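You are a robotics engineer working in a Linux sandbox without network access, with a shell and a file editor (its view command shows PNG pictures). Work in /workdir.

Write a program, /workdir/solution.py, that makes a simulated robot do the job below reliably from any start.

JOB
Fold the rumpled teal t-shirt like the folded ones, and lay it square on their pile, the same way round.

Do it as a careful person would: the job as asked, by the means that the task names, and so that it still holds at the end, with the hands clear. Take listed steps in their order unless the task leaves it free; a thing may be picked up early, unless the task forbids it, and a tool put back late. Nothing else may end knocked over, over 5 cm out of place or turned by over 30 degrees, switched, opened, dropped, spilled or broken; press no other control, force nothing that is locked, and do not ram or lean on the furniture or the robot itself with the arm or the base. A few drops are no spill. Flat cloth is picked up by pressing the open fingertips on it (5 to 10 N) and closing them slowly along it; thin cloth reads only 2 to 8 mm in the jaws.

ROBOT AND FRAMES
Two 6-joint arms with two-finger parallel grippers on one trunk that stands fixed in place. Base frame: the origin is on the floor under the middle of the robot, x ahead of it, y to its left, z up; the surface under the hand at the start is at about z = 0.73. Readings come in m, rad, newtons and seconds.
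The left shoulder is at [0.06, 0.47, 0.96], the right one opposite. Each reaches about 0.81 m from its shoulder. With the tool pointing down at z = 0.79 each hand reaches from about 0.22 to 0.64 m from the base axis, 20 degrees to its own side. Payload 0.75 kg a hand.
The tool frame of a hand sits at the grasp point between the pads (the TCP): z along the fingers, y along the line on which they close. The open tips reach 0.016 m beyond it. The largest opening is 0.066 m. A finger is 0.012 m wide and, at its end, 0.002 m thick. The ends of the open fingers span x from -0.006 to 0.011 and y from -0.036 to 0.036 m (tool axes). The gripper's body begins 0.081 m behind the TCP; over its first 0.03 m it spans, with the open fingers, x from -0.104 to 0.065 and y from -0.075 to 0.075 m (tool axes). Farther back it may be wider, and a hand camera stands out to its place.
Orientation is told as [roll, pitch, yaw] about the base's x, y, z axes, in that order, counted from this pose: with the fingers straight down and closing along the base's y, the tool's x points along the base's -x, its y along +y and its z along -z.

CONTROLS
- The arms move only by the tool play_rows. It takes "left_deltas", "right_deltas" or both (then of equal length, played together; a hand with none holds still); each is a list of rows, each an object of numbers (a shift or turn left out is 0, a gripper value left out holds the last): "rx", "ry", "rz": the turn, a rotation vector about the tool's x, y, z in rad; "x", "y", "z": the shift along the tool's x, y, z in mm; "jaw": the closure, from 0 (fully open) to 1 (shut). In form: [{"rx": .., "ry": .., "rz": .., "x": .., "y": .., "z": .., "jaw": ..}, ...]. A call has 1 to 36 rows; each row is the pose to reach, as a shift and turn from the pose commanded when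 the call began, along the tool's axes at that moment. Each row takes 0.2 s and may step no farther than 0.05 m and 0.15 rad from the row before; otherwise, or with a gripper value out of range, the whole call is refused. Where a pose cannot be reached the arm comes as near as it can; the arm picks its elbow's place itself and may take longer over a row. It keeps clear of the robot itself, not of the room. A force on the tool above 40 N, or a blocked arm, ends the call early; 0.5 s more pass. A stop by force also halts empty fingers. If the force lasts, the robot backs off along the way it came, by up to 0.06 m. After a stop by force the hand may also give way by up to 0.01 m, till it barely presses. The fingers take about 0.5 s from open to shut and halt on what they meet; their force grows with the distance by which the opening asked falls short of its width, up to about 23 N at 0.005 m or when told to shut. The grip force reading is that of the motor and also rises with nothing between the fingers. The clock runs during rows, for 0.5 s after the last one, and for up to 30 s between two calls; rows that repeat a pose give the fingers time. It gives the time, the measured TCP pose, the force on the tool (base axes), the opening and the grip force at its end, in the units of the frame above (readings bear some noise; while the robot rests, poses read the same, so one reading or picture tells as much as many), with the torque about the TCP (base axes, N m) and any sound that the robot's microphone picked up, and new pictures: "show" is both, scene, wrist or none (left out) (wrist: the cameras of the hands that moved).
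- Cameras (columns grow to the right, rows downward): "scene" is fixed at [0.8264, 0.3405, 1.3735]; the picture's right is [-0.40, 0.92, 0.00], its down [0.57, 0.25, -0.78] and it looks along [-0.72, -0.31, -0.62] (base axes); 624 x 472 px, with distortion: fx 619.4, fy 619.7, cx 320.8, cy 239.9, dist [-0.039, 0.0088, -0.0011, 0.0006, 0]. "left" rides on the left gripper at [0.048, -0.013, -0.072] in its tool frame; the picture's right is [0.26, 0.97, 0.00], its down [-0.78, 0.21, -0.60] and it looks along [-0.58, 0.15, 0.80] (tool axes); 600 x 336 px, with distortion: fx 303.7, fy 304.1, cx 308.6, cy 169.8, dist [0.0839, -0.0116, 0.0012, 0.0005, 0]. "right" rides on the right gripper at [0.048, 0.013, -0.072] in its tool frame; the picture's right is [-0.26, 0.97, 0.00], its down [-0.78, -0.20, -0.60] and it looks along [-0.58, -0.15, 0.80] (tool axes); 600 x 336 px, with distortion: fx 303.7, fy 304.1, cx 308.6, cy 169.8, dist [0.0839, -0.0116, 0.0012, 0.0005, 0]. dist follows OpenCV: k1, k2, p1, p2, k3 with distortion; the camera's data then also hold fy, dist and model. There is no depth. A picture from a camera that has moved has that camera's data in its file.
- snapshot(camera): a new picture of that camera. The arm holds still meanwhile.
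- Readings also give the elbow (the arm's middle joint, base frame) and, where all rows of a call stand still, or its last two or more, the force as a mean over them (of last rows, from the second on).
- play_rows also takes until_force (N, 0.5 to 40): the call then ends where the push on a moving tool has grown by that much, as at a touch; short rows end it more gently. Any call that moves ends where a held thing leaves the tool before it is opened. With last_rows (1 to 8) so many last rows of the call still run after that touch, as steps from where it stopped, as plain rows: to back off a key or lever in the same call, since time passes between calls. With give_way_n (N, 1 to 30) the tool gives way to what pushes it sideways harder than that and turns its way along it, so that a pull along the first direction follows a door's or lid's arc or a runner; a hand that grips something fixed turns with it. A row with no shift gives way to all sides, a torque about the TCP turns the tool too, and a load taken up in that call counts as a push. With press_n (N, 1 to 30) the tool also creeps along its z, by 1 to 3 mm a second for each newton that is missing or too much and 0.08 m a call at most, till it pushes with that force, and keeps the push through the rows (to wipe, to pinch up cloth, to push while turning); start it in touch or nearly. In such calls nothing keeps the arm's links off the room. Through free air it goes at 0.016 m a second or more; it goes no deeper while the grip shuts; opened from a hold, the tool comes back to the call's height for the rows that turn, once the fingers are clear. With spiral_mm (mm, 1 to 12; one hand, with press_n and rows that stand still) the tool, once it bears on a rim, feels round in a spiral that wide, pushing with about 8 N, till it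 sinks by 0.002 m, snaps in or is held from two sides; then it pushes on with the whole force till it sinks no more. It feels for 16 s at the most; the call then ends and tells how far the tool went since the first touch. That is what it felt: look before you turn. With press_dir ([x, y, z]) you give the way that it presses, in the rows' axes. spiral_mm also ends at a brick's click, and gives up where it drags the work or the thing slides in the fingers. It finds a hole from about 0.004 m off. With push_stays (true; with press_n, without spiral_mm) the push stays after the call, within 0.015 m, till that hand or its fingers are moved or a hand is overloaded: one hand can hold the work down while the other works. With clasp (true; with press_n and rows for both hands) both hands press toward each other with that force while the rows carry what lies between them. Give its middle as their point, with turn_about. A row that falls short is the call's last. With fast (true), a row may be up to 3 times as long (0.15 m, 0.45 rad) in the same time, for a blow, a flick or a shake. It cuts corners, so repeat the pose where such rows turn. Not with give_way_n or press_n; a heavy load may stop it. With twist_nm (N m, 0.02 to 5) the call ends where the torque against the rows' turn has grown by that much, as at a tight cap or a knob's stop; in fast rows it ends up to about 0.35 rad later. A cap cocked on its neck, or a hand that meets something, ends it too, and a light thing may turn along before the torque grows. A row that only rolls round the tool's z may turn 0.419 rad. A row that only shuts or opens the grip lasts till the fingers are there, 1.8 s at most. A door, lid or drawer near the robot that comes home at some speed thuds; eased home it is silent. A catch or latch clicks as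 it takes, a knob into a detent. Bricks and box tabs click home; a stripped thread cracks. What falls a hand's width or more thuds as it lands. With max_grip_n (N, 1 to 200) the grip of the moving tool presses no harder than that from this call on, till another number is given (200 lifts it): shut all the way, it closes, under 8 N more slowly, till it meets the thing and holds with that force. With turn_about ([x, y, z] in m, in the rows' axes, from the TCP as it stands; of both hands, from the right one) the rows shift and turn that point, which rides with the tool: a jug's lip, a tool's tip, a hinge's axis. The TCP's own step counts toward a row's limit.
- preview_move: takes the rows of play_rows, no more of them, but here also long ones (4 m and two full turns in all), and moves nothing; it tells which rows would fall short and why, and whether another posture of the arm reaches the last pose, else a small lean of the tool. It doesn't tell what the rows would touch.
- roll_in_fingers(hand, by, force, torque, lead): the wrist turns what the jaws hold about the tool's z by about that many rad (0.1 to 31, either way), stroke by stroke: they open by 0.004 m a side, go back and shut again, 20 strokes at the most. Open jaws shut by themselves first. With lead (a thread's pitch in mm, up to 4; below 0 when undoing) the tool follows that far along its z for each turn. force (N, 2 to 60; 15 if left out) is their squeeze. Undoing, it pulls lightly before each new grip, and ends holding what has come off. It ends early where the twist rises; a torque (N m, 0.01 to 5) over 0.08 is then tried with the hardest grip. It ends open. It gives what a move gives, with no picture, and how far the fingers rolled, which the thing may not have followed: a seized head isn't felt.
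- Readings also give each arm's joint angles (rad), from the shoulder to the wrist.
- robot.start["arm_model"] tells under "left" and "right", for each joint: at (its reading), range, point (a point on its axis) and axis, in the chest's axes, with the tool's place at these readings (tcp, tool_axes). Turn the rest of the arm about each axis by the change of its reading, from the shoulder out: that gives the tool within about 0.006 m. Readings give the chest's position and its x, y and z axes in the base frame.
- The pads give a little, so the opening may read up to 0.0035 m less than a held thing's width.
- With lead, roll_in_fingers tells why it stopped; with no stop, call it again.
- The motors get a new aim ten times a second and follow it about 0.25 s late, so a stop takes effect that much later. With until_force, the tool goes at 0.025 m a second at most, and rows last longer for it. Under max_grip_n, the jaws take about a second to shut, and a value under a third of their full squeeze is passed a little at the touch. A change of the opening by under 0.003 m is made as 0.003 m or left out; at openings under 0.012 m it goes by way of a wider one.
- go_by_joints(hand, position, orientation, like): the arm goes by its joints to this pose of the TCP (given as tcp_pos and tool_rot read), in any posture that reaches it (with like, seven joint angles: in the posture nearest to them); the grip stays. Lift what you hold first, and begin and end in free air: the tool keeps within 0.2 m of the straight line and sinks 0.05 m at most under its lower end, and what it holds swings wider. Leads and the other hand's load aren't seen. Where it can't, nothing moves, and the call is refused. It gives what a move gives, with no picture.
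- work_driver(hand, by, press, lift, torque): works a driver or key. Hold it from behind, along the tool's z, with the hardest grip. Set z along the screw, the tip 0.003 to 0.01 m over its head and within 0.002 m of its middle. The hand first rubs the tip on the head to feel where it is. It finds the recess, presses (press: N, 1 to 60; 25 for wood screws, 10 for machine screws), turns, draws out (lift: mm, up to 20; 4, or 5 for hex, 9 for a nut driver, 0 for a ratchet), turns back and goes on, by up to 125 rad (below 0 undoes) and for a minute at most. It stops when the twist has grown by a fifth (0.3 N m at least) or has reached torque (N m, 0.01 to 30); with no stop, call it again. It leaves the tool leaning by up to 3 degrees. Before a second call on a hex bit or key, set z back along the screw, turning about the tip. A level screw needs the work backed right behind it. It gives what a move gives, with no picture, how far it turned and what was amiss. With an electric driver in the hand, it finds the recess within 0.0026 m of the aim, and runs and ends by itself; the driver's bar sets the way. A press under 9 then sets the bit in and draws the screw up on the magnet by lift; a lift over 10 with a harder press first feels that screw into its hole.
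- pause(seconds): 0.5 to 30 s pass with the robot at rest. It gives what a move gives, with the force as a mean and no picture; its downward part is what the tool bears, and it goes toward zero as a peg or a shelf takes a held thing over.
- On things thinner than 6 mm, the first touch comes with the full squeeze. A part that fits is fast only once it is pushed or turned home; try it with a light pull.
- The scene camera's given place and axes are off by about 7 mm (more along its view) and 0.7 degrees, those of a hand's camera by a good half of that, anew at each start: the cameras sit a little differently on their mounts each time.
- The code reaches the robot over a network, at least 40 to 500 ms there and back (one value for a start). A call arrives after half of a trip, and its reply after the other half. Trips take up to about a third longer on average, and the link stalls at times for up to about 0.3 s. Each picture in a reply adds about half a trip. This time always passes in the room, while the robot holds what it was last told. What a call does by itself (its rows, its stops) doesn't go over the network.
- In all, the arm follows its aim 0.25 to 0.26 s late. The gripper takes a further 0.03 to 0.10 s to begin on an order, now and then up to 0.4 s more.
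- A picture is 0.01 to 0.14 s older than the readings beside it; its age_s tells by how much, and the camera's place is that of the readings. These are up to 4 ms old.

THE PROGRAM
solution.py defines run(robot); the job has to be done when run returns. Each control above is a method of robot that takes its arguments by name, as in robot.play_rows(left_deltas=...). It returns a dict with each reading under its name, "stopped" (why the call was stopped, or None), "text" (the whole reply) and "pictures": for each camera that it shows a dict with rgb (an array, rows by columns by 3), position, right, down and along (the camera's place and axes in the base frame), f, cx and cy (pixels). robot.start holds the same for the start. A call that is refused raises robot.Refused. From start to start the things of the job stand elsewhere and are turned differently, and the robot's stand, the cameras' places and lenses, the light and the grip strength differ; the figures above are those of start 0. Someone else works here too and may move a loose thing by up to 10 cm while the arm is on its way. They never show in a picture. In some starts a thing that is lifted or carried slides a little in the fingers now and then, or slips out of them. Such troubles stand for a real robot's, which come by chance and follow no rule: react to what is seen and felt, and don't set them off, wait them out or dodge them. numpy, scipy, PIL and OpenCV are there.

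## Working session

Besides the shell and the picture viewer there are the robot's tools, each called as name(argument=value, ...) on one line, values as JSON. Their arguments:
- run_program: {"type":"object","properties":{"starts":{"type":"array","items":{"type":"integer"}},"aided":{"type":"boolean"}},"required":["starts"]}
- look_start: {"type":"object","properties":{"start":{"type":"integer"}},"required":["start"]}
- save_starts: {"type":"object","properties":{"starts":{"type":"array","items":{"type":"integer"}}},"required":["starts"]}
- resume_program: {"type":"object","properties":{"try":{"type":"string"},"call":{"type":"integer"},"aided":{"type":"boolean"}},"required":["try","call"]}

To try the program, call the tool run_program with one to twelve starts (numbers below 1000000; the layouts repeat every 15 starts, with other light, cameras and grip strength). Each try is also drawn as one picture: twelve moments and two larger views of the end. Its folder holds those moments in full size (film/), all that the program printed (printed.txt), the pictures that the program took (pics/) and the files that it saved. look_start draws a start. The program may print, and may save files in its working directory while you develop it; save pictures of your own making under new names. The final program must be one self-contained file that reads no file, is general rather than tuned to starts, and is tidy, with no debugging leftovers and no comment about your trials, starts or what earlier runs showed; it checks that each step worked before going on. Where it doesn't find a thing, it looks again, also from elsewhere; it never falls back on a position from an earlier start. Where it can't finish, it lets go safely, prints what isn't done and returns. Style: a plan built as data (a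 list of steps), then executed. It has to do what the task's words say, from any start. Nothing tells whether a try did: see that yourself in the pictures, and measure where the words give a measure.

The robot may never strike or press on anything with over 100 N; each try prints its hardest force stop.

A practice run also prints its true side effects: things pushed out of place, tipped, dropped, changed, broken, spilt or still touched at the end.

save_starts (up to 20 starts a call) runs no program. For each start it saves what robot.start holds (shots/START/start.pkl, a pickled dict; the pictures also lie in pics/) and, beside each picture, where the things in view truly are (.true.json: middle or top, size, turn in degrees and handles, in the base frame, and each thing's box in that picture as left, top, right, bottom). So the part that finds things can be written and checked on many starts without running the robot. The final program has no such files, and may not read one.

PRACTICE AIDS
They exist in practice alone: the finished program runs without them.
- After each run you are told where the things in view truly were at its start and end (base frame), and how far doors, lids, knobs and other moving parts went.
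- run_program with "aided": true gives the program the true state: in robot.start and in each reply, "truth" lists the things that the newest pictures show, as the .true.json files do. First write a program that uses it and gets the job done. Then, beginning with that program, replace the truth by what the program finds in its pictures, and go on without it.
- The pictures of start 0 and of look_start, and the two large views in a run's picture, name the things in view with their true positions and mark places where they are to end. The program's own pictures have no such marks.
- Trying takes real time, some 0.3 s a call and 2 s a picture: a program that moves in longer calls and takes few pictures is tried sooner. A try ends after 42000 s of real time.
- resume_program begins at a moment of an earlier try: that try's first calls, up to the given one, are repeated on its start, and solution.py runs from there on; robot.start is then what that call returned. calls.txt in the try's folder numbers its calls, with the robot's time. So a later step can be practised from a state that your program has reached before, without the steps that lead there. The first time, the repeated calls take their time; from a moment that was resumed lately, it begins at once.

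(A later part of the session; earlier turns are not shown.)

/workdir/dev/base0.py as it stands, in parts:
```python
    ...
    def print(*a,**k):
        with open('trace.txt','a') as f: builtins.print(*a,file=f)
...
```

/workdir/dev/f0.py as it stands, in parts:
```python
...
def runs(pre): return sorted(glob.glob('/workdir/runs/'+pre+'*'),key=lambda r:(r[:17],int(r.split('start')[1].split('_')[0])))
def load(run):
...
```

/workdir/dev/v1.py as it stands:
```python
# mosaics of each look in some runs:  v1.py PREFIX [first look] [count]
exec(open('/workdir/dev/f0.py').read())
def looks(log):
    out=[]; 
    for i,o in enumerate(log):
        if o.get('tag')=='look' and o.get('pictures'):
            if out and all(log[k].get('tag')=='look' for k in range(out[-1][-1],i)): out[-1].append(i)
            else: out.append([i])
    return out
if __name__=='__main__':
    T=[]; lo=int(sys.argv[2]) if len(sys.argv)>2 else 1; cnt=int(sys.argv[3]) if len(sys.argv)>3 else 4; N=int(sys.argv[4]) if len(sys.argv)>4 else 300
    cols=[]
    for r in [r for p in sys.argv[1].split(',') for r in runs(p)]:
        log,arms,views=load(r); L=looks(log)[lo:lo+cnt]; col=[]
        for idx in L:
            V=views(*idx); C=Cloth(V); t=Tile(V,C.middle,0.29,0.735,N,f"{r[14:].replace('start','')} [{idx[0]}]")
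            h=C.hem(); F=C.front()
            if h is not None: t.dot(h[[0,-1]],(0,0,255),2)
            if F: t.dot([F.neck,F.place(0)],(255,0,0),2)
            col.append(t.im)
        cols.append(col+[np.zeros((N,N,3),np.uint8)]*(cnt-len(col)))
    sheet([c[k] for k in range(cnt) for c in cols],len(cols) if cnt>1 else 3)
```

```bash
cd /workdir; cat src/p2_view.py; sed -n 1,150p src/p1_arm.py
```

```text
# ---------------------------------------------------------------- pictures

def blur(image, sigma):
    return cv2.GaussianBlur(np.asarray(image, np.float32), (0, 0), sigma)


def morph(mask, operation, radius):
    disc = cv2.getStructuringElement(cv2.MORPH_ELLIPSE, (2 * radius + 1,) * 2)
    return cv2.morphologyEx(mask.astype(np.uint8), operation, disc) > 0


def outline_of(mask):
    """The pixels round the largest patch of a mask, or None."""
    contours = cv2.findContours(mask.astype(np.uint8), cv2.RETR_EXTERNAL, cv2.CHAIN_APPROX_NONE)[0]
    return max(contours, key=cv2.contourArea) if contours else None


def filled(contour, shape):
    mask = np.zeros(shape, np.uint8)
    return mask > 0 if contour is None else cv2.drawContours(mask, [contour], 0, 1, -1) > 0


class Grid:
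    """A regular grid over a horizontal plane: rows run along x, columns along y."""

    def __init__(self, low, high, cell):
        self.low, self.cell = low, cell
        self.points = np.arange(low.real, high.real, cell)[:, None] + 1j * np.arange(low.imag, high.imag, cell)
        self.shape = self.points.shape

    def place_of(self, contour):
        return self.low + self.cell * (contour[:, 0, 1] + 1j * contour[:, 0, 0])

    def sample(self, image, points):
        """The image's values at these points, interpolated."""
        index = (np.asarray(points) - self.low) / self.cell
        row, column = np.clip(index.real, 0, self.shape[0] - 1.001), np.clip(index.imag, 0, self.shape[1] - 1.001)
        i, j, u, v = row.astype(int), column.astype(int), row % 1, column % 1
        return ((1 - u) * ((1 - v) * image[i, j] + v * image[i, j + 1])
                + u * ((1 - v) * image[i + 1, j] + v * image[i + 1, j + 1]))

    def depth(self, mask):
        """How far each cell lies inside the mask; negative outside."""
        inner, outer = (cv2.distanceTransform(part.astype(np.uint8), cv2.DIST_L2, 5) for part in (mask, ~mask))
        return self.cell * np.where(mask, inner - 0.5, 0.5 - outer)


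class View:
    """A hand camera's picture, the kinds of surface in it, and the camera's true place."""

    def __init__(self, arm, picture):
        self.arm, self.rgb = arm, picture["rgb"]
        self.lens = np.array([[picture["f"], 0, picture["cx"]], [0, picture["fy"], picture["cy"]], [0, 0, 1]])
        self.distortion = np.asarray(picture["dist"], float)
        self.read = Pose(np.asarray(picture["position"], float),
                         np.stack([picture["right"], picture["down"], picture["along"]], 1))
        self.mount = Pose(arm.read.axes.T @ (self.read.position - arm.read.position), arm.read.axes.T @ self.read.axes)
        self.slope = arm.error_slope(arm.angles, self.read.position)
        self.twist = self.slope @ arm.errors
        red, green, blue = np.moveaxis(blur(self.rgb, 0.8) + 4, -1, 0)
        redness, blueness = np.log(red / green), np.log(blue / green)
        self.blueness = blueness
        self.shade = np.log(self.rgb.sum(-1, dtype=np.float32) + 10)
        self.teal = (redness < -0.22) & (blueness < 0.3 * -redness) & (green > 45)
        self.light = (red + green + blue) / np.percentile(red + green + blue, 85)
        self.hidden = morph(morph(~self.teal & (self.light < 0.42), cv2.MORPH_OPEN, 3), cv2.MORPH_DILATE, 4)
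        if arm.fingers is not None and arm.width > JAW_SPAN - 0.004:
            self.hidden |= arm.fingers
        self.wood = (blueness < -0.24) & (blueness > -0.8) & (np.abs(redness + 0.6 * blueness) < 0.13)
        self.yellow = (blueness < -0.15) & (redness > -0.22) & (redness < 0.02 - 0.15 * blueness)
        self.orange = (redness > 0.33) & (redness > -1.3 * blueness) & (blueness < -0.05)

    def camera(self):
        return Pose(self.read.position + self.twist[:3], turn(self.twist[3:]) @ self.read.axes)

    def pixels_of(self, ray):
        x, y = (ray[..., k] / np.maximum(ray[..., 2], 1e-3) for k in (0, 1))
        k1, k2, p1, p2, k3 = self.distortion
        r = np.minimum(x * x + y * y, 2.5)
        gain = 1 + r * (k1 + r * (k2 + r * k3))
        bent = np.stack([x * gain + 2 * p1 * x * y + p2 * (r + 2 * x * x),
                         y * gain + 2 * p2 * x * y + p1 * (r + 2 * y * y)], -1)
        return np.where((r < 2.5)[..., None], bent * self.lens.diagonal()[:2] + self.lens[:2, 2], -9).astype(np.float32)

    def chart(self, grid, z, *images):
        """Where the plane at this height is in sight, then each image as it lies on that plane."""
        pixels = self.pixels_of(self.rays_to(grid.points, z))
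        layers = [cv2.remap(np.asarray(image, np.float32), pixels, None, cv2.INTER_LINEAR)
                  for image in (~self.hidden, *images)]
        return [layers[0] > 0.99] + layers[1:]

    def footprint(self, points):
        """The length of table that one pixel covers at these points."""
        origin = self.camera().position
        height = origin[2] - TABLE_Z
        return (np.abs(points - flat(origin)) ** 2 + height ** 2) / (height * self.lens[0, 0])

    def drift(self, points):
        """How these charted points of the table move as the camera shifts and turns."""
        ray = at(points, TABLE_Z) - self.camera().position
        moves = [axis + 0 * ray for axis in np.eye(3)] + [np.cross(axis, ray) for axis in np.eye(3)]
        return np.stack([move[:, :2] - ray[:, :2] * move[:, 2:] / ray[:, 2:] for move in moves], -1)

    def rays_to(self, points, z=TABLE_Z):
        origin, axes = self.camera()
        return (at(points, z) - origin) @ axes

    def points_of(self, rays):
        origin, axes = self.camera()
        rays = rays @ axes.T
        return flat(origin + rays * (TABLE_Z - origin[2]) / rays[:, 2:])


def mask_fingers(arm, views):
    """The open fingers are what is dark in nearly every picture of a hand's camera."""
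    own = [view for view in views if view.arm is arm]
    dark = np.percentile([view.light for view in own], 70, axis=0) < 0.6
    arm.fingers = morph(morph(dark, cv2.MORPH_OPEN, 3), cv2.MORPH_DILATE, 4)
    for view in own:
        view.hidden |= arm.fingers


# ---------------------------------------------------------------- calibration

GRAIN_GRID = Grid(0.14 - 0.6j, 0.955 + 0.455j, 0.002)
PATCH = 24

# Patches of the table in one view: their numbers, the rays to them, and how sharply each is fixed.
Ties = namedtuple("Ties", "view patches rays weights")


def grain(view):
    """The table's fine texture, charted and of even contrast, and where it is known."""
    bare = morph(morph(view.wood, cv2.MORPH_CLOSE, 2), cv2.MORPH_ERODE, 5)
    seen, shade, bare = view.chart(GRAIN_GRID, TABLE_Z, view.shade, bare)
    known = (seen & (bare > 0.99) & (view.footprint(GRAIN_GRID.points) < 0.005)).astype(np.float32)

    def mean(image, sigma):
        return blur(image * known, sigma) / (blur(known, sigma) + 1e-3)

    detail = mean(shade, 0.8) - mean(shade, 4)
    return np.clip(detail / np.sqrt(mean(detail ** 2, 8) + 1e-6), -2, 2) * known, known


def search_grain(view, pattern, covered):
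    """Shift and turn a view on the table to where its grain best fits the pattern."""
    texture, known = grain(view)
    middle = np.argwhere(known).mean(0)
    spectra = [np.fft.rfft2(image) for image in (pattern, covered)]
    fits = []
    for degrees in np.arange(-10.5, 10.6, 1.5):
        warp = cv2.getRotationMatrix2D(tuple(middle[::-1]), degrees, 1)
        match, overlap = (np.roll(np.fft.irfft2(spectrum * np.fft.rfft2(cv2.warpAffine(image, warp, known.shape[::-1])).conj(),
                                                known.shape), (35, 35), (0, 1))[:71, :71]
                          for spectrum, image in zip(spectra, (texture, known)))
        score = match / np.sqrt(np.abs(overlap) + 1000)
        fits.append((score.max(), np.radians(degrees), np.unravel_index(score.argmax(), score.shape)))
    _, angle, (rows, columns) = max(fits)
    pivot = GRAIN_GRID.low + GRAIN_GRID.cell * complex(*middle)
    shift = (flat(view.camera().position) - pivot) * (np.exp(1j * angle) - 1)
    view.twist = view.twist + np.r_[at(shift + GRAIN_GRID.cell * complex(rows - 35, columns - 35), 0.0), angle * UP]


def tie_grain(view, pattern, covered, scales):
    """Settle a view on the pattern, coarse to fine; None where the two do not agree."""
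    for scale in scales:
        texture, known = grain(view)
        texture, wanted = blur(texture, scale), blur(pattern, scale)
        shared = morph(known * covered, cv2.MORPH_ERODE, 2)
        if shared.sum() < 2000:
            return None
        gradient = np.stack(np.gradient((texture + wanted) / 2, GRAIN_GRID.cell), -1)[shared]
        slope = np.einsum("ni,nia->na", gradient, view.drift(GRAIN_GRID.points[shared]))
        misfit = (texture - wanted)[shared]
        trust = 1 / (1 + 2 * misfit ** 2)
        damping = np.diag([3e5] * 3 + [3e4] * 3)
        view.twist = view.twist + 1.5 * np.linalg.solve(slope.T * trust @ slope + damping, slope.T * trust @ misfit)
    if np.corrcoef(texture[shared], wanted[shared])[0, 1] < 0.6:
        return None
    cells = np.argwhere(shared) // PATCH
    patches, index = np.unique(cells[:, 0] * 100 + cells[:, 1], return_inverse=True)
    weights = np.zeros((len(patches), 2, 2))
    np.add.at(weights, index, gradient[:, :, None] * gradient[:, None, :] * trust[:, None, None] / 30)
    middles = GRAIN_GRID.low + GRAIN_GRID.cell * PATCH * (patches // 100 + 1j * (patches % 100) + 0.5 + 0.5j)
    return Ties(view, patches, view.rays_to(middles), weights)


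def fit_errors(arms, ties):
    """Find the errors of the arms with which all views put each patch in the same place.

    Returns the views that agree with the result.
    """
    patches, size = np.unique(np.concatenate([tie.patches for tie in ties])), len(ERROR_SIZES)
    prior = np.diag(np.tile(ERROR_SIZES, len(arms)) ** -2.0)
    trust = np.ones(len(ties))
    for _ in range(20):
        errors = np.concatenate([arm.errors for arm in arms])
        terms, total = [], np.zeros((len(patches), 2, 2)) + np.eye(2)
        mean_place, mean_slope = np.zeros((len(patches), 2)), np.zeros((len(patches), 2, len(errors)))
        for tie, share in zip(ties, trust):
            view, index = tie.view, np.searchsorted(patches, tie.patches)
            view.twist = view.slope @ view.arm.errors
            points = view.points_of(tie.rays)
            place, slope = at(points, 0.0)[:, :2], np.zeros((len(points), 2, len(errors)))
            first = size * arms.index(view.arm)
            slope[..., first:first + size] = view.drift(points) @ view.slope
            weights = share * (tie.weights + 1e4 * np.eye(2))
            total[index] += weights
            mean_place[index] += np.einsum("nij,nj->ni", weights, place)
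            mean_slope[index] += weights @ slope
            terms.append((index, place, slope, weights))
        total -= np.eye(2)
        mean_place, mean_slope = np.linalg.solve(total, mean_place[..., None])[..., 0], np.linalg.solve(total, mean_slope)
        normal, pull, misfits = prior.copy(), prior @ errors, []
        for index, place, slope, weights in terms:
            miss, slope = place - mean_place[index], slope - mean_slope[index]
            normal += np.einsum("nia,nib->ab", slope, weights @ slope)
            pull += np.einsum("nia,nij,nj->a", slope, weights, miss)
            misfits.append(np.sqrt(np.mean(miss ** 2)))
        for arm, part in zip(arms, np.split(errors - np.linalg.solve(normal, pull), len(arms))):
            arm.errors = part
        trust = 1 / (1 + (np.array(misfits) / max(1.5 * np.median(misfits), 0.001)) ** 2) ** 2
    return [tie.view for tie, misfit in zip(ties, misfits) if misfit < 0.004]


def calibrate(arms, views):
    """Set the arms' errors from overlapping views of the table; returns the views that bear them out."""
    areas = {view: grain(view)[1].sum() for view in views}
    views = sorted((view for view in views if areas[view] > 3000), key=areas.get, reverse=True)
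    if len(views) < 4:
        return []
    total, count = grain(views[0])
    ties = {views[0]: None}
    for view in views[1:] * 2:
        if view not in ties:
            view.twist = view.slope @ view.arm.errors
            pattern = total / np.sqrt(np.maximum(count * (count + 1) / 2, 1))
            search_grain(view, pattern, (count > 0).astype(np.float32))
            if tie_grain(view, pattern, count > 0, (2, 1.5, 1.2, 1, 0.7, 0.7)):
                ties[view] = grain(view)
                total, count = total + ties[view][0], count + ties[view][1]
    agreeing = list(ties)
    for _ in range(3):
        charts = {view: grain(view) for view in agreeing}
        total, count = (sum(chart[k] for chart in charts.values()) for k in (0, 1))
        found = []
        for view in views:
            texture, known = charts.get(view, (0, 0))
            found.append(tie_grain(view, (total - texture) / np.maximum(count - known, 1), count > known, (1.2, 0.8, 0.7)))
        found = [tie for tie in found if tie]
        if len(found) < 4:
            return []
        agreeing = fit_errors(arms, found)
        for view in views:
            view.twist = view.slope @ view.arm.errors
        if len(agreeing) < 4:
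            return []
    return agreeing
"""Fold the teal t-shirt like the ones on the pile and lay it square on top of them.

The arms are first calibrated against the grain of the table. The shirt is shaken out, laid flat by
its hem and halved; its sides are folded under as it is laid on the pile. That takes both hands, so
the pile is drawn within their reach on its board and slid back afterwards. After every step the
robot looks at the shirt and goes on from the furthest step of PLAN whose result it sees.

Points on the table are complex numbers x + iy in the base frame; a direction is one of length 1.
"""
from collections import namedtuple
from functools import cached_property, partial, reduce
from itertools import islice

import cv2
import numpy as np
from scipy.ndimage import map_coordinates
from scipy.spatial.transform import Rotation

TABLE_Z = 0.73
UP = np.array([0.0, 0.0, 1.0])


class Setback(Exception):
    """A step did not work out."""


class OutOfReach(Setback):
    """A step cannot be done where the shirt lies now."""


# ---------------------------------------------------------------- geometry

def at(point, z):
    point = np.asarray(point)
    return np.stack(np.broadcast_arrays(point.real, point.imag, z), -1).astype(float)


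def flat(position):
    return position[..., 0] + 1j * position[..., 1]


def unit(vector):
    return vector / np.abs(vector)


def turn(vector):
    return Rotation.from_rotvec(vector).as_matrix()


def turn_between(first, second):
    """The rotation vector, in the axes of `first`, that leads to `second`."""
    return Rotation.from_matrix(first.T @ second).as_rotvec()


def excess(value):
    return np.maximum(value, 0.0) ** 2


FINGERS_DOWN = np.diag([-1.0, 1.0, -1.0])


def tool_axes(yaw, pitch=0.0, roll=0.0):
    """The hand's camera faces `yaw`; the fingers lean ahead by `pitch` and to the left by `roll`."""
    angles = np.stack(np.broadcast_arrays(yaw, -np.asarray(pitch), roll), -1)
    matrices = Rotation.from_euler("ZYX", angles.reshape(-1, 3)).as_matrix()
    return matrices.reshape(angles.shape[:-1] + (3, 3)) @ FINGERS_DOWN


# ---------------------------------------------------------------- arms

ELBOW = np.array([0.0596, 0.0, 0.3])
UPPER_ARM, ELBOW_OFFSET = np.linalg.norm(ELBOW), np.arctan2(ELBOW[0], ELBOW[2])
FOREARM, HAND, FINGERTIP, JAW_SPAN = 0.3, 0.2, 0.016, 0.066
WRIST_REACH, FULL_STRETCH = 0.58, 0.598
STAND_FRONT, STAND_TOP = 0.175, 0.85
GRIPPER_BODY = np.array([(x, side * y, z) for side in (1, -1) for x, y, z in (
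    (0.068, 0.03, -0.081), (0.03, 0.075, -0.081), (-0.03, 0.075, -0.081), (-0.104, 0.03, -0.081),
    (-0.118, 0.02, -0.12), (0.07, 0.02, -0.12), (0.0, 0.055, -0.04), (0.0, 0.04, -HAND))])
# Expected size of an arm's errors: joint offsets, shift and tilt of its base, shift and turn of its camera.
ERROR_SIZES = np.array([0.01, 0.01, 0.012, 0.04, 0.04, 0.07] + [0.004, 0.004, 0.012, 0.004, 0.004]
                       + [0.004] * 3 + [0.007] * 3)
ARM_ERRORS = 11

Pose = namedtuple("Pose", "position axes")


class Wall(namedtuple("Wall", "point outward")):
    """An edge of the table beyond which other furniture may stand."""

    def beyond(self, points):
        return ((points - self.point) / self.outward).real


def gripper_body(position, axes):
    return position[..., None, :] + GRIPPER_BODY @ np.swapaxes(axes, -1, -2)


class Arm:
    """Kinematics of one arm, and the difference between where it reads and where it truly is."""

    def __init__(self, name, side):
        self.name, self.side = name, side
        self.shoulder = np.array([0.06, 0.47 * side, 0.96])
        self.errors = np.zeros(len(ERROR_SIZES))
        self.opening, self.walls = JAW_SPAN, []
        self.read = self.angles = self.width = self.command = self.goal = self.trim = self.fingers = None

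    def take_reading(self, reply):
        axes = Rotation.from_euler("xyz", reply[f"{self.name}_tool_rot"]).as_matrix() @ FINGERS_DOWN
        self.read = Pose(np.array(reply[f"{self.name}_tcp_pos"]), axes)
        self.angles = np.delete(reply[f"{self.name}_joint angles"], 2)
        self.angles[[0, 3, 5]] *= -self.side
        self.width = reply[f"{self.name}_gripper_width"]

    def stay(self):
        """Take the place where the hand has come to rest as the one commanded."""
        self.command, self.goal, self.trim = self.read, self.pose(), np.zeros(3)

    def settle(self):
        """From now on make up for how far the hand rests from its goal; False if that is too far."""
        miss = self.goal.position - self.pose().position
        close = np.linalg.norm(miss) < 0.035
        self.trim = self.trim + close * miss
        return close

    def links(self, angles):
        """A point on each joint's axis, that axis, and the pose of the tool."""
        position, axes, points, hinges = self.shoulder, np.eye(3), [], []
        for angle, hinge, link in zip(angles, np.eye(3)[[2, 1, 1, 2, 1, 2]],
                                      (0 * UP, ELBOW, FOREARM * UP, 0 * UP, 0 * UP, HAND * UP)):
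            points.append(position)
            hinges.append(axes @ hinge)
            axes = axes @ turn(angle * hinge)
            position = position + axes @ link
        return np.array(points), np.array(hinges), Pose(position, axes)

    def solve(self, position, axes):
        """Joint angles for any number of poses, and the distance of the wrist from the shoulder."""
        wrist = position - HAND * axes[..., 2] - self.shoulder
        distance = np.linalg.norm(wrist, axis=-1)
        swing = np.angle(flat(wrist))
        bend = np.arccos(np.clip((distance ** 2 - UPPER_ARM ** 2 - FOREARM ** 2) / (2 * UPPER_ARM * FOREARM), -1, 1))
        lean = np.arctan2(np.abs(flat(wrist)), wrist[..., 2]) - np.angle(UPPER_ARM + FOREARM * np.exp(1j * bend))
        out = np.exp(1j * swing)
        forearm = np.stack([at(out * np.cos(lean + bend), -np.sin(lean + bend)), at(1j * out, 0.0),
                            at(out * np.sin(lean + bend), np.cos(lean + bend))], -2)
        hand = forearm @ axes
        return np.stack([swing, lean - ELBOW_OFFSET, bend + ELBOW_OFFSET,
                         np.arctan2(hand[..., 1, 2], hand[..., 0, 2]), np.arccos(np.clip(hand[..., 2, 2], -1, 1)),
                         np.arctan2(hand[..., 2, 1], -hand[..., 2, 0])], -1), distance
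```

```bash
cd /workdir; cat > dev/j2.py <<'E'
# true corners of the teal shirt in the true frame of the orange one, at each look on the pile
exec(open('/workdir/dev/f0.py').read())
import re
def light(r): return [pickle.load(open(f,'rb')) for f in sorted(glob.glob(r+'/log/*.pkl'))]
for r in runs(sys.argv[1]):
    log=light(r); print(r[-12:]); tr={}; marks={int(m[1]):m[2] for l in open(r+'/notes.txt') for m in [re.match(r'\s+\[(\d+)\] \d+min(.*pkg.*)',l)] if m}
    for i,o in enumerate(log):
        tr.update({x['name']:x for x in o.get('truth',[])})
        if i in marks:
            O,T=tr['folded orange t-shirt'],tr['small teal t-shirt']; m=complex(*O['centre'][:2]); c=np.exp(1j*np.radians(O['yaw']+90))
            loc=lambda p: (complex(*p[:2])-m)/c*1000
            C=sorted((loc(p) for p in T['corners']),key=np.angle)
            print(f'  [{i}] ctr {loc(T["centre"]):.0f} z {T["centre"][2]:.3f} top {T["top_z"]} open {T["lies_open"]} neck {loc(T["neck"]):.0f} corners-ideal',*[f'{p-complex(np.sign(p.real)*114.5,np.sign(p.imag)*94.5):.0f}' for p in C],' own',*[f'{loc(p):.0f}' for p in T['own_corners']]); print('       ',marks[i])
E
python dev/j2.py 037
```

```text
037_start135
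  [106] ctr 8-15j z 0.782 top 0.807 open 0.38 neck 116-54j corners-ideal 24-25j -1-20j -8+7j 32+24j  own 100+102j 95-63j 27-2j 33+167j
         A 0.049 pkg 0.262x0.205 out 0.018 off (0.013+0.016j) -0.01
  [116] ctr 2-8j z 0.794 top 0.82 open 0.27 neck 106-16j corners-ideal 16+8j -4+7j -12-11j 23-18j  own 87+5j 95-31j 29+28j 41-9j
         A 0.037 pkg 0.183x0.209 out 0.004 off (0.008-0.006j) -0.02
  [154] ctr 2-8j z 0.794 top 0.82 open 0.27 neck 106-16j corners-ideal 16+7j -6+7j -12-8j 22-19j  own 87+7j 95-30j 29+29j 42-9j
         A 0.036 pkg 0.183x0.204 out 0.002 off (0.01-0.004j) -0.03
037_start137
  [93] ctr -16-13j z 0.784 top 0.805 open 0.38 neck 110-43j corners-ideal 5-31j 2-11j -50+8j 1+6j  own 61+102j 56-6j 9+36j -8+164j
         A 0.045 pkg 0.215x0.225 out 0.011 off (0.001-0.006j) 0.04
  [104] ctr -18-11j z 0.792 top 0.816 open 0.3 neck 106-3j corners-ideal 5-12j -5+6j -32-4j -8-22j  own 54+19j 54-4j 15-4j -15+12j
         A 0.041 pkg 0.186x0.233 out 0.003 off -0.008j 0.05
  [144] ctr -18-11j z 0.792 top 0.815 open 0.3 neck 107-5j corners-ideal 4-13j -4+4j -30-5j -6-22j  own 55+18j 54-4j 16-4j -14+11j
         A 0.041 pkg 0.187x0.227 out 0.003 off -0.01j 0.05
  [147] ctr -18-11j z 0.792 top 0.815 open 0.3 neck 107-5j corners-ideal 4-13j -4+4j -30-5j -6-22j  own 55+18j 54-4j 16-4j -14+11j
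         A 0.041 pkg 0.188x0.227 out 0.003 off -0.01j 0.05
037_start139
  [98] ctr -7-11j z 0.785 top 0.811 open 0.38 neck 107-41j corners-ideal 12-18j -6-20j -109+86j 1+7j  own 78+96j 77-45j 12-3j 12+174j
         A 0.046 pkg 0.230x0.218 out 0.019 off (-0.001-0.009j) 0.06
  [109] ctr -13+16j z 0.796 top 0.826 open 0.26 neck 105+2j corners-ideal 11+22j 2+35j -39-1j -1-11j  own 29+56j 69+28j 8+37j -0+81j
         A 0.035 pkg 0.173x0.216 out 0.003 off (-0.003+0.008j) 0.12
  [195] ctr -13+15j z 0.795 top 0.825 open 0.26 neck 105+1j corners-ideal 11+20j 15+50j -39-1j -1-12j  own 29+56j 69+30j 7+37j -1+82j
         A 0.034 pkg 0.171x0.210 out 0.005 off (-0.005+0.01j) 0.15
  [198] ctr -13+15j z 0.795 top 0.825 open 0.26 neck 105+1j corners-ideal 11+20j 15+50j -39-1j -1-12j  own 29+56j 69+30j 7+37j -1+82j
         A 0.034 pkg 0.171x0.211 out 0.007 off (-0.004+0.01j) 0.14
037_start140
  [93] ctr -6-2j z 0.782 top 0.805 open 0.4 neck 116-37j corners-ideal 10-21j 1-16j -93+84j 11+30j  own 70+98j 79-33j 5+32j 15+173j
         A 0.049 pkg 0.232x0.234 out 0.015 off (0.007+0.001j) 0.04
  [104] ctr -7+12j z 0.793 top 0.819 open 0.27 neck 114+8j corners-ideal 9+20j 3+27j -12-3j -4-16j  own 68+8j 77+4j 1+33j 19+52j
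         A 0.039 pkg 0.174x0.233 out 0.005 off (0.007+0.008j) 0.03
  [136] ctr -6+11j z 0.793 top 0.819 open 0.27 neck 114+8j corners-ideal 9+20j 3+27j -13-2j -4-19j  own 68+7j 77+4j 0+32j 18+51j
         A 0.038 pkg 0.170x0.231 out 0.004 off (0.01+0.009j) 0.03
037_start144
  [93] ctr -5-6j z 0.782 top 0.803 open 0.39 neck 111-46j corners-ideal 8-21j -4-21j -96+88j 18+31j  own 83+99j 85-33j -11+22j 18+172j
         A 0.046 pkg 0.224x0.220 out 0.015 off (0.005-0.007j) 0.03
  [104] ctr -10-6j z 0.794 top 0.826 open 0.29 neck 112-13j corners-ideal 11+9j -8+5j -13-12j 14-3j  own -26+73j 83-15j -31-11j 43+18j
         A 0.039 pkg 0.185x0.224 out 0.007 off (0.008-0.005j) 0.04
  [152] ctr -10-6j z 0.794 top 0.826 open 0.29 neck 112-15j corners-ideal 10+9j -8+2j -13-11j 15-3j  own -25+74j 84-16j -30-12j 44+19j
         A 0.040 pkg 0.189x0.217 out 0.009 off (0.004-0.007j) 0.03
037_start149
  [122] ctr -5-15j z 0.783 top 0.805 open 0.39 neck 114-42j corners-ideal 15-37j 0-24j -105+80j 14+6j  own 82+96j 65-22j 7+10j 9+175j
         A 0.046 part pkg 0.224x0.226 out 0.016 off (0.007-0.012j) 0.10
  [133] ctr -5-12j z 0.790 top 0.814 open 0.31 neck 114+6j corners-ideal 16-23j -2+3j -22+2j 8-20j  own 83+25j 56-21j -3+7j 23-3j
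         A 0.042 part pkg 0.199x0.223 out 0.010 off (0.01-0.014j) 0.10
  [238] ctr -4-13j z 0.790 top 0.813 open 0.31 neck 114+5j corners-ideal 16-24j -1+3j -20+1j 7-21j  own 83+25j 57-21j -3+6j 22-3j
         A 0.041 pkg 0.193x0.225 out 0.005 off (0.02-0.016j) 0.10
  [287] ctr -4-14j z 0.790 top 0.813 open 0.31 neck 115+4j corners-ideal 16-24j -1+1j -21+1j 9-21j  own 82+25j 56-21j -3+6j 23-5j
         A 0.040 pkg 0.195x0.213 out 0.005 off (0.017-0.02j) 0.10
  [290] ctr -4-14j z 0.790 top 0.813 open 0.31 neck 115+4j corners-ideal 16-24j -1+1j -21+1j 9-21j  own 82+25j 56-21j -3+6j 23-5j
         A 0.040 pkg 0.196x0.214 out 0.004 off (0.017-0.02j) 0.09
```

```bash
cd /workdir; python dev/h5.py 037_start135:116,037_start139:109,037_start144:104,037_start140:104 400 4 raw 2>&1 | tail -3
```

```text
(no output)
```

View /workdir/viz/a.png

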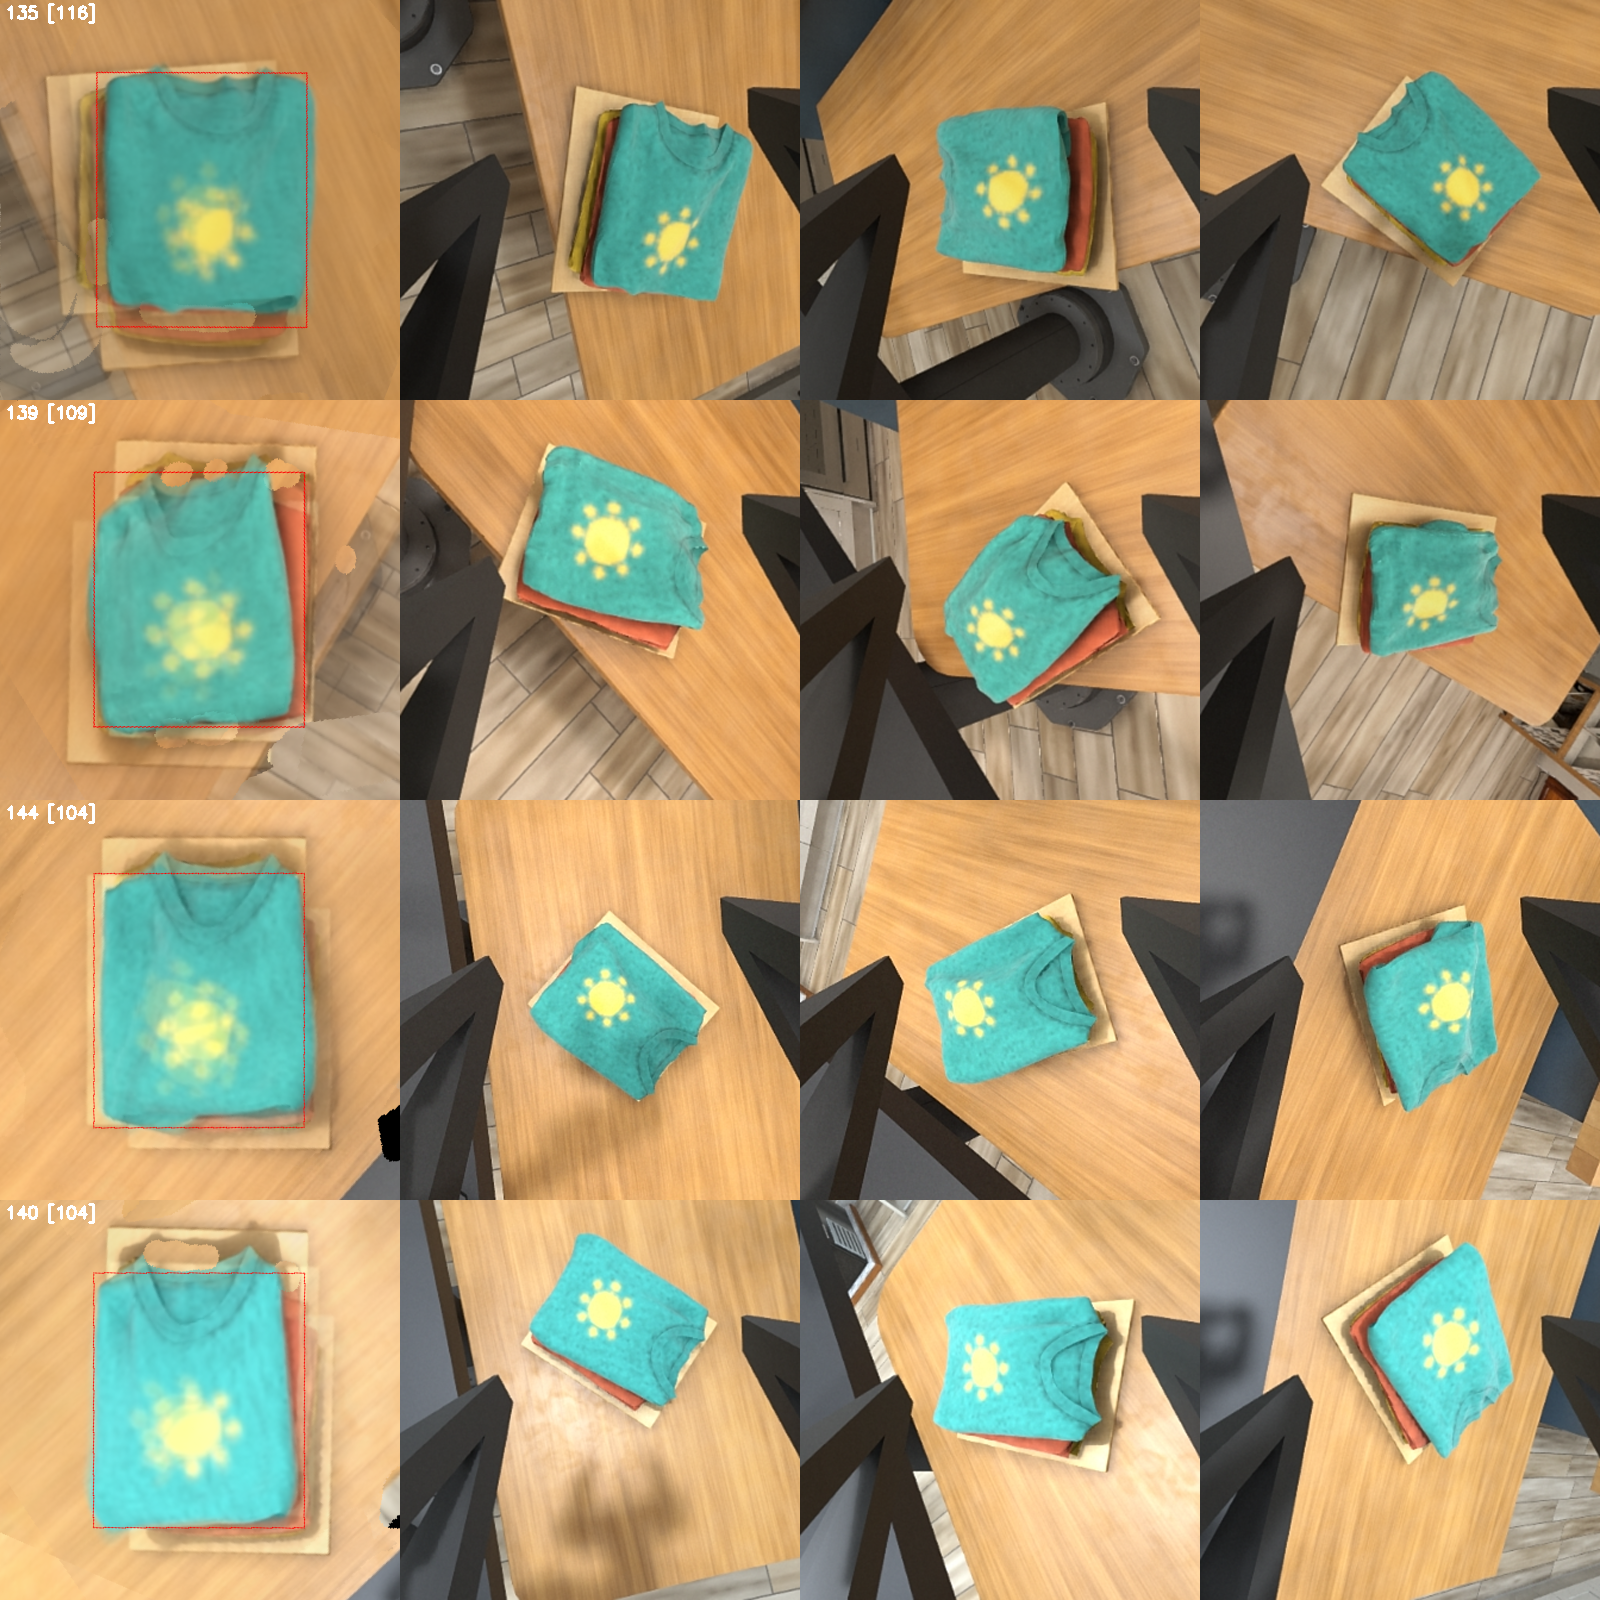

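```bash
cd /workdir; cat dev/x9.py; echo; cat dev/h6.py; grep -n -i "zig\|revers\|double" src_*/*.py dev/*.py | cut -c1-160 | head -20; python dev/h6.py 037_start149:112-122 2>&1 | tail -22; cat runs/037_start140/calls.txt | sed -n 78,96p | cut -c1-200
```

```text
def run(robot):
    robot = Logged(robot); instrument(robot); job = Job(robot); inner = robot.play_rows
    def play(**k):
        if robot.tag in SCENE: k['show'] = 'both' if k.get('show') else 'scene'
        return inner(**k)
    robot.play_rows = play
    try: script(job, robot)
    except Exception: note(traceback.format_exc()[-700:])
    finally: save(job, robot); note(teal_truth(robot), rigid(robot))
    plain_print(open('notes.txt').read()[-100:])

# tool tips in the pile's frame during a step: RUN:first-last
exec(open("/workdir/dev/h5.py").read().split("\nif __name__")[0])
for spec in sys.argv[1].split(','):
    r,ks=spec.split(':'); r=runs(r)[0]; log,arms,views=load(r); a,b=map(int,ks.split('-')); P=pile_at(r,a+1); print(r[-12:])
    for i in range(a,b+1):
        o=log[i]; s=f"[{i}] {o['tag']:6s}"
        for arm in arms:
            if arm.name+'_tcp_pos' not in o: continue
            arm.take_reading(o); p=arm.pose(); tip=p.position+FINGERTIP*p.axes[:,2]; g=Pose(*o['goal'][arm.name]); gt=g.position+FINGERTIP*g.axes[:,2]
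            l=lambda q:(flat(q)-P.middle)/P.collar*1000; F=np.array(o[arm.name+'_ft_force']); f=flat(F)/P.collar; d=flat(p.axes[:,2])/P.collar; y=p.axes[2,1]
            s+=f" | {arm.name[0]} goal {l(gt).real:4.0f},{l(gt).imag:4.0f},{gt[2]*1000:4.0f} at {l(tip).real:4.0f},{l(tip).imag:4.0f},{tip[2]*1000:4.0f} lean {d.real:5.2f},{d.imag:5.2f} lev {y:5.2f} F {f.real:3.0f},{f.imag:3.0f},{F[2]:3.0f} w {arm.width*1000:4.1f}"
        print(s,o.get('stopped') or '')
src_old/p2_view.py:231:    views = sorted((view for view in views if areas[view] > 3000), key=areas.get, reverse=True)
src_s1/p2_view.py:231:    views = sorted((view for view in views if areas[view] > 3000), key=areas.get, reverse=True)
src_s2/p2_view.py:231:    views = sorted((view for view in views if areas[view] > 3000), key=areas.get, reverse=True)
src_s2/p5_job.py:368:        """Lift the halved shirt by one side's fold line and lay it on the pile in a zigzag that folds both sides under."""
src_s3/p2_view.py:231:    views = sorted((view for view in views if areas[view] > 3000), key=areas.get, reverse=True)
src_s4/p2_view.py:231:    views = sorted((view for view in views if areas[view] > 3000), key=areas.get, reverse=True)
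src_s5/p2_view.py:231:    views = sorted((view for view in views if areas[view] > 3000), key=areas.get, reverse=True)
src_s6/p2_view.py:231:    views = sorted((view for view in views if areas[view] > 3000), key=areas.get, reverse=True)
src_s7/p2_view.py:231:    views = sorted((view for view in views if areas[view] > 3000), key=areas.get, reverse=True)
src_s8/p2_view.py:231:    views = sorted((view for view in views if areas[view] > 3000), key=areas.get, reverse=True)
037_start149
[112] look   | l goal -448, 303,1188 at -451, 311,1177 lean  0.22,-0.65 lev -0.22 F   8,  8,  8 w 65.9 | r goal  -59,-100,1188 at  -55,-105,1192 lean -0.64, 0.26 lev  0.24 F   6,  8,  8 w 65.9 
[113] stack  | l goal -278, 277, 875 at -279, 279, 874 lean  0.42,-0.40 lev  0.01 F   1,  1,  6 w 54.0 | r goal -182, 149, 871 at -181, 144, 882 lean -0.08, 0.13 lev  0.02 F   3,-16,  0 w 54.0 
[114] stack  | l goal -278, 277, 770 at -277, 277, 770 lean  0.42,-0.40 lev  0.01 F   3,  2,  4 w 54.0 | r goal -182, 149, 766 at -182, 153, 784 lean -0.08, 0.15 lev  0.02 F  -1,  3,  3 w 54.0 
[115] stack  | l goal -284, 277, 727 at -274, 275, 739 lean  0.44,-0.41 lev  0.03 F  -3, -2, 18 w  8.5 | r goal -181, 142, 723 at -184, 153, 735 lean -0.09, 0.18 lev  0.03 F  -3,  4, 16 w  6.3 
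[116] stack  | l goal  -85, 181,1078 at  -93, 182,1072 lean  0.70,-0.05 lev -0.10 F -18,  4, -7 w  5.2 | r goal   84, 181,1078 at   75, 174,1071 lean -0.22, 0.55 lev  0.57 F -12,-18, -9 w  5.9 
[117] stack  | l goal  -85, -99, 805 at  -86, -92, 802 lean  0.54,-0.67 lev -0.86 F -14,  7,  7 w  4.4 | r goal   84, -99, 805 at   81, -95, 798 lean -0.13, 0.46 lev  0.46 F  -1,  3,  6 w  5.9 
[118] stack  | l goal  -85,-114, 945 at  -92,-108, 898 lean  0.52,-0.67 lev -0.83 F  -2,  1, -6 w 29.6 | r goal   84,-114, 945 at   80,-121, 925 lean -0.16, 0.44 lev  0.44 F  -1,  1, -7 w 30.0 
[119] look   | l goal -448, 303,1188 at -451, 309,1177 lean  0.24,-0.65 lev -0.23 F   9,  5,  6 w 29.6 | r goal   84,-114, 945 at   81,-120, 926 lean -0.15, 0.45 lev  0.44 F   1,  2, -7 w 30.0 
[120] look   | l goal -448, 303,1188 at -452, 309,1177 lean  0.24,-0.65 lev -0.23 F   9,  5,  5 w 29.6 | r goal   20,-138,1226 at   24,-149,1207 lean -0.55, 0.61 lev  0.28 F  -1,  1, -8 w 65.9 
[121] look   | l goal -448, 303,1188 at -453, 309,1176 lean  0.24,-0.65 lev -0.23 F   6,  3,  4 w 29.6 | r goal  231, -46,1094 at  228, -56,1081 lean -0.54, 0.65 lev -0.40 F -14, -7, -4 w 65.9 
[122] look   | l goal -448, 303,1188 at -453, 308,1176 lean  0.24,-0.65 lev -0.23 F   6,  3,  2 w 29.6 | r goal -195,-190,1088 at -195,-200,1073 lean -0.20, 0.62 lev  0.63 F  -5,  0,  5 w 65.9 
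78 295.6 s play_rows
79 298.4 s play_rows
80 301.8 s play_rows
81 305.9 s play_rows
82 307.9 s play_rows
83 309.6 s play_rows
84 315.9 s play_rows
85 317.3 s play_rows
86 323.9 s play_rows
87 328.5 s play_rows
88 331.9 s play_rows
89 333.9 s play_rows
90 337.9 s play_rows
91 340.5 s play_rows
92 342.9 s play_rows
93 347.2 s play_rows
94 350.5 s play_rows
95 354.8 s play_rows
96 356.2 s play_rows
```

```bash
cd /workdir; ls -la --time-style=full-iso src_s*/p5_job.py; grep -n "ZIGZAG\|STACK\|zigzag" src_s2/*.py | cut -c1-220; sed -n 355,395p src_s2/p5_job.py; grep -l -i zigzag runs/*/solution.py | tr '\n' ' '
```

```text
-rw-r--r-- 1 agent agent 29491 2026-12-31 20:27:58.083372072 +0000 src_s1/p5_job.py
-rw-r--r-- 1 agent agent 25801 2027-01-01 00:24:30.581634607 +0000 src_s2/p5_job.py
-rw-r--r-- 1 agent agent 30318 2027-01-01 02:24:43.801073806 +0000 src_s3/p5_job.py
-rw-r--r-- 1 agent agent 30646 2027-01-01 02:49:46.225364893 +0000 src_s4/p5_job.py
-rw-r--r-- 1 agent agent 30285 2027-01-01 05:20:38.757432011 +0000 src_s5/p5_job.py
-rw-r--r-- 1 agent agent 31519 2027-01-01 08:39:07.475403334 +0000 src_s6/p5_job.py
-rw-r--r-- 1 agent agent 31681 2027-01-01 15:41:01.408499879 +0000 src_s7/p5_job.py
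-rw-r--r-- 1 agent agent 32774 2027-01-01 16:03:59.844678002 +0000 src_s8/p5_job.py
src_s2/p5_job.py:368:        """Lift the halved shirt by one side's fold line and lay it on the pile in a zigzag that folds both sides under."""
        middle = place.middle + place.collar * (-0.009 + 1j * side * (self.width / 2 - FOLD_BULGE))
        return drape_holds(WRAP._replace(span=span + FOLD_STRETCH), middle, hand * place.collar, side * hand, place.top)

    def wrap_efforts(self, pile):
        """How hard it is to lay the shirt on a pile, for each side and hand that may be used."""
        pile = pile._replace(collar=pile.collar + 0 * pile.middle)
        return {(side, hand): effort(self.arms, self.wrap_holds(pile, side, hand, self.length - 0.068)[::-1], ALOFT)
                for side in (1, -1) for hand in (1, -1)}

    def stack_effort(self, pile):
        return np.min(list(self.wrap_efforts(pile).values()), 0)

    def stack(self):
        """Lift the halved shirt by one side's fold line and lay it on the pile in a zigzag that folds both sides under."""
        half, moves = self.half, []
        for side in (1, -1):
            for hand, pinch in zip((-1, 1), pinches(*half.ends(side * self.width / 2, WRAP_INSET))):
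                holds = self.wrap_holds(self.pile, side, hand, pinch.span)
                move = plan_move(self.arms, lifting(pinch, holds[0], 0.25), holds)
                moves.append(move._replace(cost=move.cost + excess((-pinch.line.imag - 0.2) / 0.15)))
        self.perform(cheapest(moves), WRAP_GRIP)
        self.on_pile = True

    # -------------------------------------------------------- steps with the pile

    @cached_property
    def station(self):
        """The nearest place on the table at which both hands can lay a shirt on the pile."""
        home = self.home
        shifts = np.add.outer(np.linspace(-0.15, 0.1, 11), 1j * np.linspace(-0.42, 0.42, 43)).ravel()
        shifts = home.collar * shifts[np.abs(shifts.real) <= 0.5 * np.abs(shifts.imag)]
        margins = ROOM_GRID.sample(self.table, corners_of(home)[:, None] + shifts)
        costs = (self.stack_effort(home._replace(middle=home.middle + shifts)) + 25 * np.abs(shifts)
                 + excess((np.minimum(margins[:, np.abs(shifts).argmin(), None], 0.02) - margins) / 0.005).sum(0))
        return home._replace(middle=home.middle + shifts[costs.argmin()])

    def lane(self):
        """The places that the pile passes on its way to the station."""
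        return [self.home._replace(middle=middle) for middle in np.linspace(self.pile.middle, self.station.middle, 5)]

    def slide_pile(self, goal, pull):
runs/023_start105/solution.py runs/023_start106/solution.py runs/023_start107/solution.py runs/023_start111/solution.py runs/023_start113/solution.py runs/023_start115/solution.py runs/024_start115/solution.py runs/025_start115/solution.py runs/026_start115/solution.py runs/027_start115/solution.py runs/028_start115/solution.py 
```

```bash
cd /workdir; grep -n -B2 -A3 "^WRAP\|^FOLD_BULGE" src_s2/p5_job.py | cut -c1-220; for r in runs/023_start105 runs/023_start115 runs/02[4-9]_start115; do echo == $r; grep -n "^WRAP\b" $r/solution.py | cut -c1-250; grep -A6 "^stack\|^wrap" $r/notes.txt | cut -c1-180 | head -12; tail -1 $r/notes.txt | cut -c1-330; done; ls runs/025_start115
```

```text
14-FLING = (2, 2, 1, 9, 2)
15-HALVE = Drape(None, [(0.24, 0.255), (0.03, 0.05), (0.0, 0.025)], mirrored(-0.01 + 0.16j, 0.1 + 0.2j, 0.17 + 0.21j, 0.215 + 0.15j))
16:WRAP = Drape(None, [(0.035, 0.345), (0.135, 0.235), (0.155, 0.17), (0.135, 0.135), (0.04, 0.05), (0.0, 0.022)], mirrored(-0.02 + 0.115j, 0.17 + 0.115j))
17-
18-# How cloth is pinched: the opening, how far below the surface the fingertips are sent, and the least
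19-# that the jaws read when they hold enough layers.
--
23-
24-# A fold comes to lie this far beyond the line on which it was pinched.
25:FOLD_BULGE = 0.018
26-# The share of its length, from the hem, at which the shirt is halved, and how far from its ends the half is taken.
27-HALVING_SHARE, WRAP_INSET = 0.485, 0.022
28-# The rounded edges of a shirt on the pile make it look this much smaller all round.
== runs/023_start105
1031:WRAP = Drape(None, [(0.02, 0.335), (0.03, 0.315), (0.185, 0.16), (0.04, 0.05), (0.0, 0.02)], mirrored(-0.01 + 0.115j, 0.18 + 0.115j))
wrap 0.345
    cost 0.4 [0.42+0.08j 0.4 +0.08j] [29. 42.]
    grip [0.0068, 0.0077]
    held [0.0068, 0.0068]
  [55] 32min A 0.031 pkg 0.156x0.218 out 0.005
wrap 0.345
    cost 0.3 [0.41+0.08j 0.43+0.08j] [42. 72.]
    grip [0.0081, 0.0067]
    held [0.0074, 0.0063]
  [68] 41min A 0.040 pkg 0.193x0.221 out 0.002
wrap 0.36
    cost 0.1 [0.43+0.08j 0.4 +0.04j] [73. 84.]
{'centre': [0.477, 0.025, 0.74], 'corners': [[0.371, -0.067, 0.744], [0.595, -0.08, 0.745], [0.588, 0.105, 0.743], [0.389, 0.149, 0.747]], 'top_z': 0.758, 'neck': [0.463, 0.138, 0.732]} b[0.772, -0.23]-42 o[0.772, -0.237]-40
== runs/023_start115
1031:WRAP = Drape(None, [(0.02, 0.335), (0.03, 0.315), (0.185, 0.16), (0.04, 0.05), (0.0, 0.02)], mirrored(-0.01 + 0.115j, 0.18 + 0.115j))
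stacked False
    pile (0.397-0.152j) -7 b[0.401, -0.147]-98 o[0.396, -0.153]-95
    pile (0.394-0.286j) 0 b[0.402, -0.28]-89 o[0.397, -0.286]-87
    pile (0.421-0.338j) 6 b[0.428, -0.335]-83 o[0.422, -0.339]-81
    pile (0.46-0.406j) 11 b[0.47, -0.403]-79 o[0.463, -0.406]-77
  [104] 40min A 0.036 pkg 0.174x0.230 out 0.003 off (-0.01-0.015j) 0.03
done False
{'centre': [0.452, -0.428, 0.794], 'corners': [[0.335, -0.416, 0.791], [0.364, -0.529, 0.796], [0.576, -0.49, 0.785], [0.532, -0.309, 0.796]], 'top_z': 0.82, 'neck': [0.565, -0.406, 0.784]} b[0.47, -0.403]-79 o[0.463, -0.406]-77
== runs/024_start115
1032:WRAP = Drape(None, [(0.035, 0.345), (0.135, 0.235), (0.155, 0.17), (0.135, 0.135), (0.04, 0.05), (0.0, 0.022)], mirrored(-0.02 + 0.115j, 0.17 + 0.115j))
{'centre': [0.388, -0.16, 0.794], 'corners': [[0.276, -0.244, 0.809], [0.482, -0.264, 0.782], [0.496, -0.061, 0.8], [0.301, -0.095, 0.808]], 'top_z': 0.824, 'neck': [0.502, -0.175, 0.781]} b[0.401, -0.147]-98 o[0.396, -0.153]-96
== runs/025_start115
1032:WRAP = Drape(None, [(0.035, 0.345), (0.135, 0.235), (0.155, 0.17), (0.135, 0.135), (0.04, 0.05), (0.0, 0.022)], mirrored(-0.02 + 0.115j, 0.17 + 0.115j))
{'centre': [0.383, -0.137, 0.783], 'corners': [[0.303, -0.247, 0.794], [0.491, -0.254, 0.807], [0.493, -0.065, 0.779], [0.298, -0.003, 0.751]], 'top_z': 0.82, 'neck': [0.501, -0.163, 0.782]} b[0.401, -0.147]-98 o[0.396, -0.154]-96
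== runs/026_start115
1032:WRAP = Drape(None, [(0.035, 0.345), (0.135, 0.235), (0.155, 0.17), (0.135, 0.135), (0.04, 0.05), (0.0, 0.022)], mirrored(-0.02 + 0.115j, 0.17 + 0.115j))
{'centre': [0.387, -0.155, 0.78], 'corners': [[0.272, -0.261, 0.783], [0.489, -0.276, 0.796], [0.431, 0.046, 0.739], [0.306, -0.019, 0.752]], 'top_z': 0.806, 'neck': [0.503, -0.192, 0.781]} b[0.401, -0.147]-98 o[0.396, -0.153]-96
== runs/027_start115
1032:WRAP = Drape(None, [(0.035, 0.345), (0.135, 0.235), (0.155, 0.17), (0.135, 0.135), (0.04, 0.05), (0.0, 0.022)], mirrored(-0.02 + 0.115j, 0.17 + 0.115j))
{'centre': [0.383, -0.159, 0.78], 'corners': [[0.278, -0.269, 0.79], [0.49, -0.284, 0.784], [0.412, 0.042, 0.737], [0.288, -0.029, 0.76]], 'top_z': 0.803, 'neck': [0.502, -0.187, 0.781]} b[0.401, -0.147]-98 o[0.396, -0.153]-96
== runs/028_start115
1032:WRAP = Drape(None, [(0.035, 0.345), (0.135, 0.235), (0.155, 0.17), (0.135, 0.135), (0.04, 0.05), (0.0, 0.022)], mirrored(-0.02 + 0.115j, 0.17 + 0.115j))
{'centre': [0.382, -0.159, 0.781], 'corners': [[0.287, -0.029, 0.76], [0.279, -0.27, 0.789], [0.492, -0.279, 0.787], [0.409, 0.041, 0.737]], 'top_z': 0.806, 'neck': [0.5, -0.187, 0.781]} b[0.401, -0.147]-98 o[0.396, -0.153]-96
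== runs/029_start115
stacked True
[0.004-0.019j 0.004-0.02j  0.003-0.02j  0.003-0.019j]
{'centre': [0.387, -0.171, 0.79], 'corners': [[0.277, -0.261, 0.779], [0.5, -0.26, 0.788], [0.511, -0.09, 0.795], [0.298, -0.065, 0.79]], 'top_z': 0.813, 'neck': [0.509, -0.173, 0.
{'centre': [0.387, -0.171, 0.79], 'corners': [[0.277, -0.261, 0.779], [0.5, -0.26, 0.788], [0.511, -0.09, 0.795], [0.298, -0.065, 0.79]], 'top_z': 0.813, 'neck': [0.509, -0.173, 0.779]} b[0.401, -0.147]-98 o[0.396, -0.154]-96
calls.txt
film.png
log.pkl
notes.txt
printed.txt
solution.py
state.pkl
trace.txt
```

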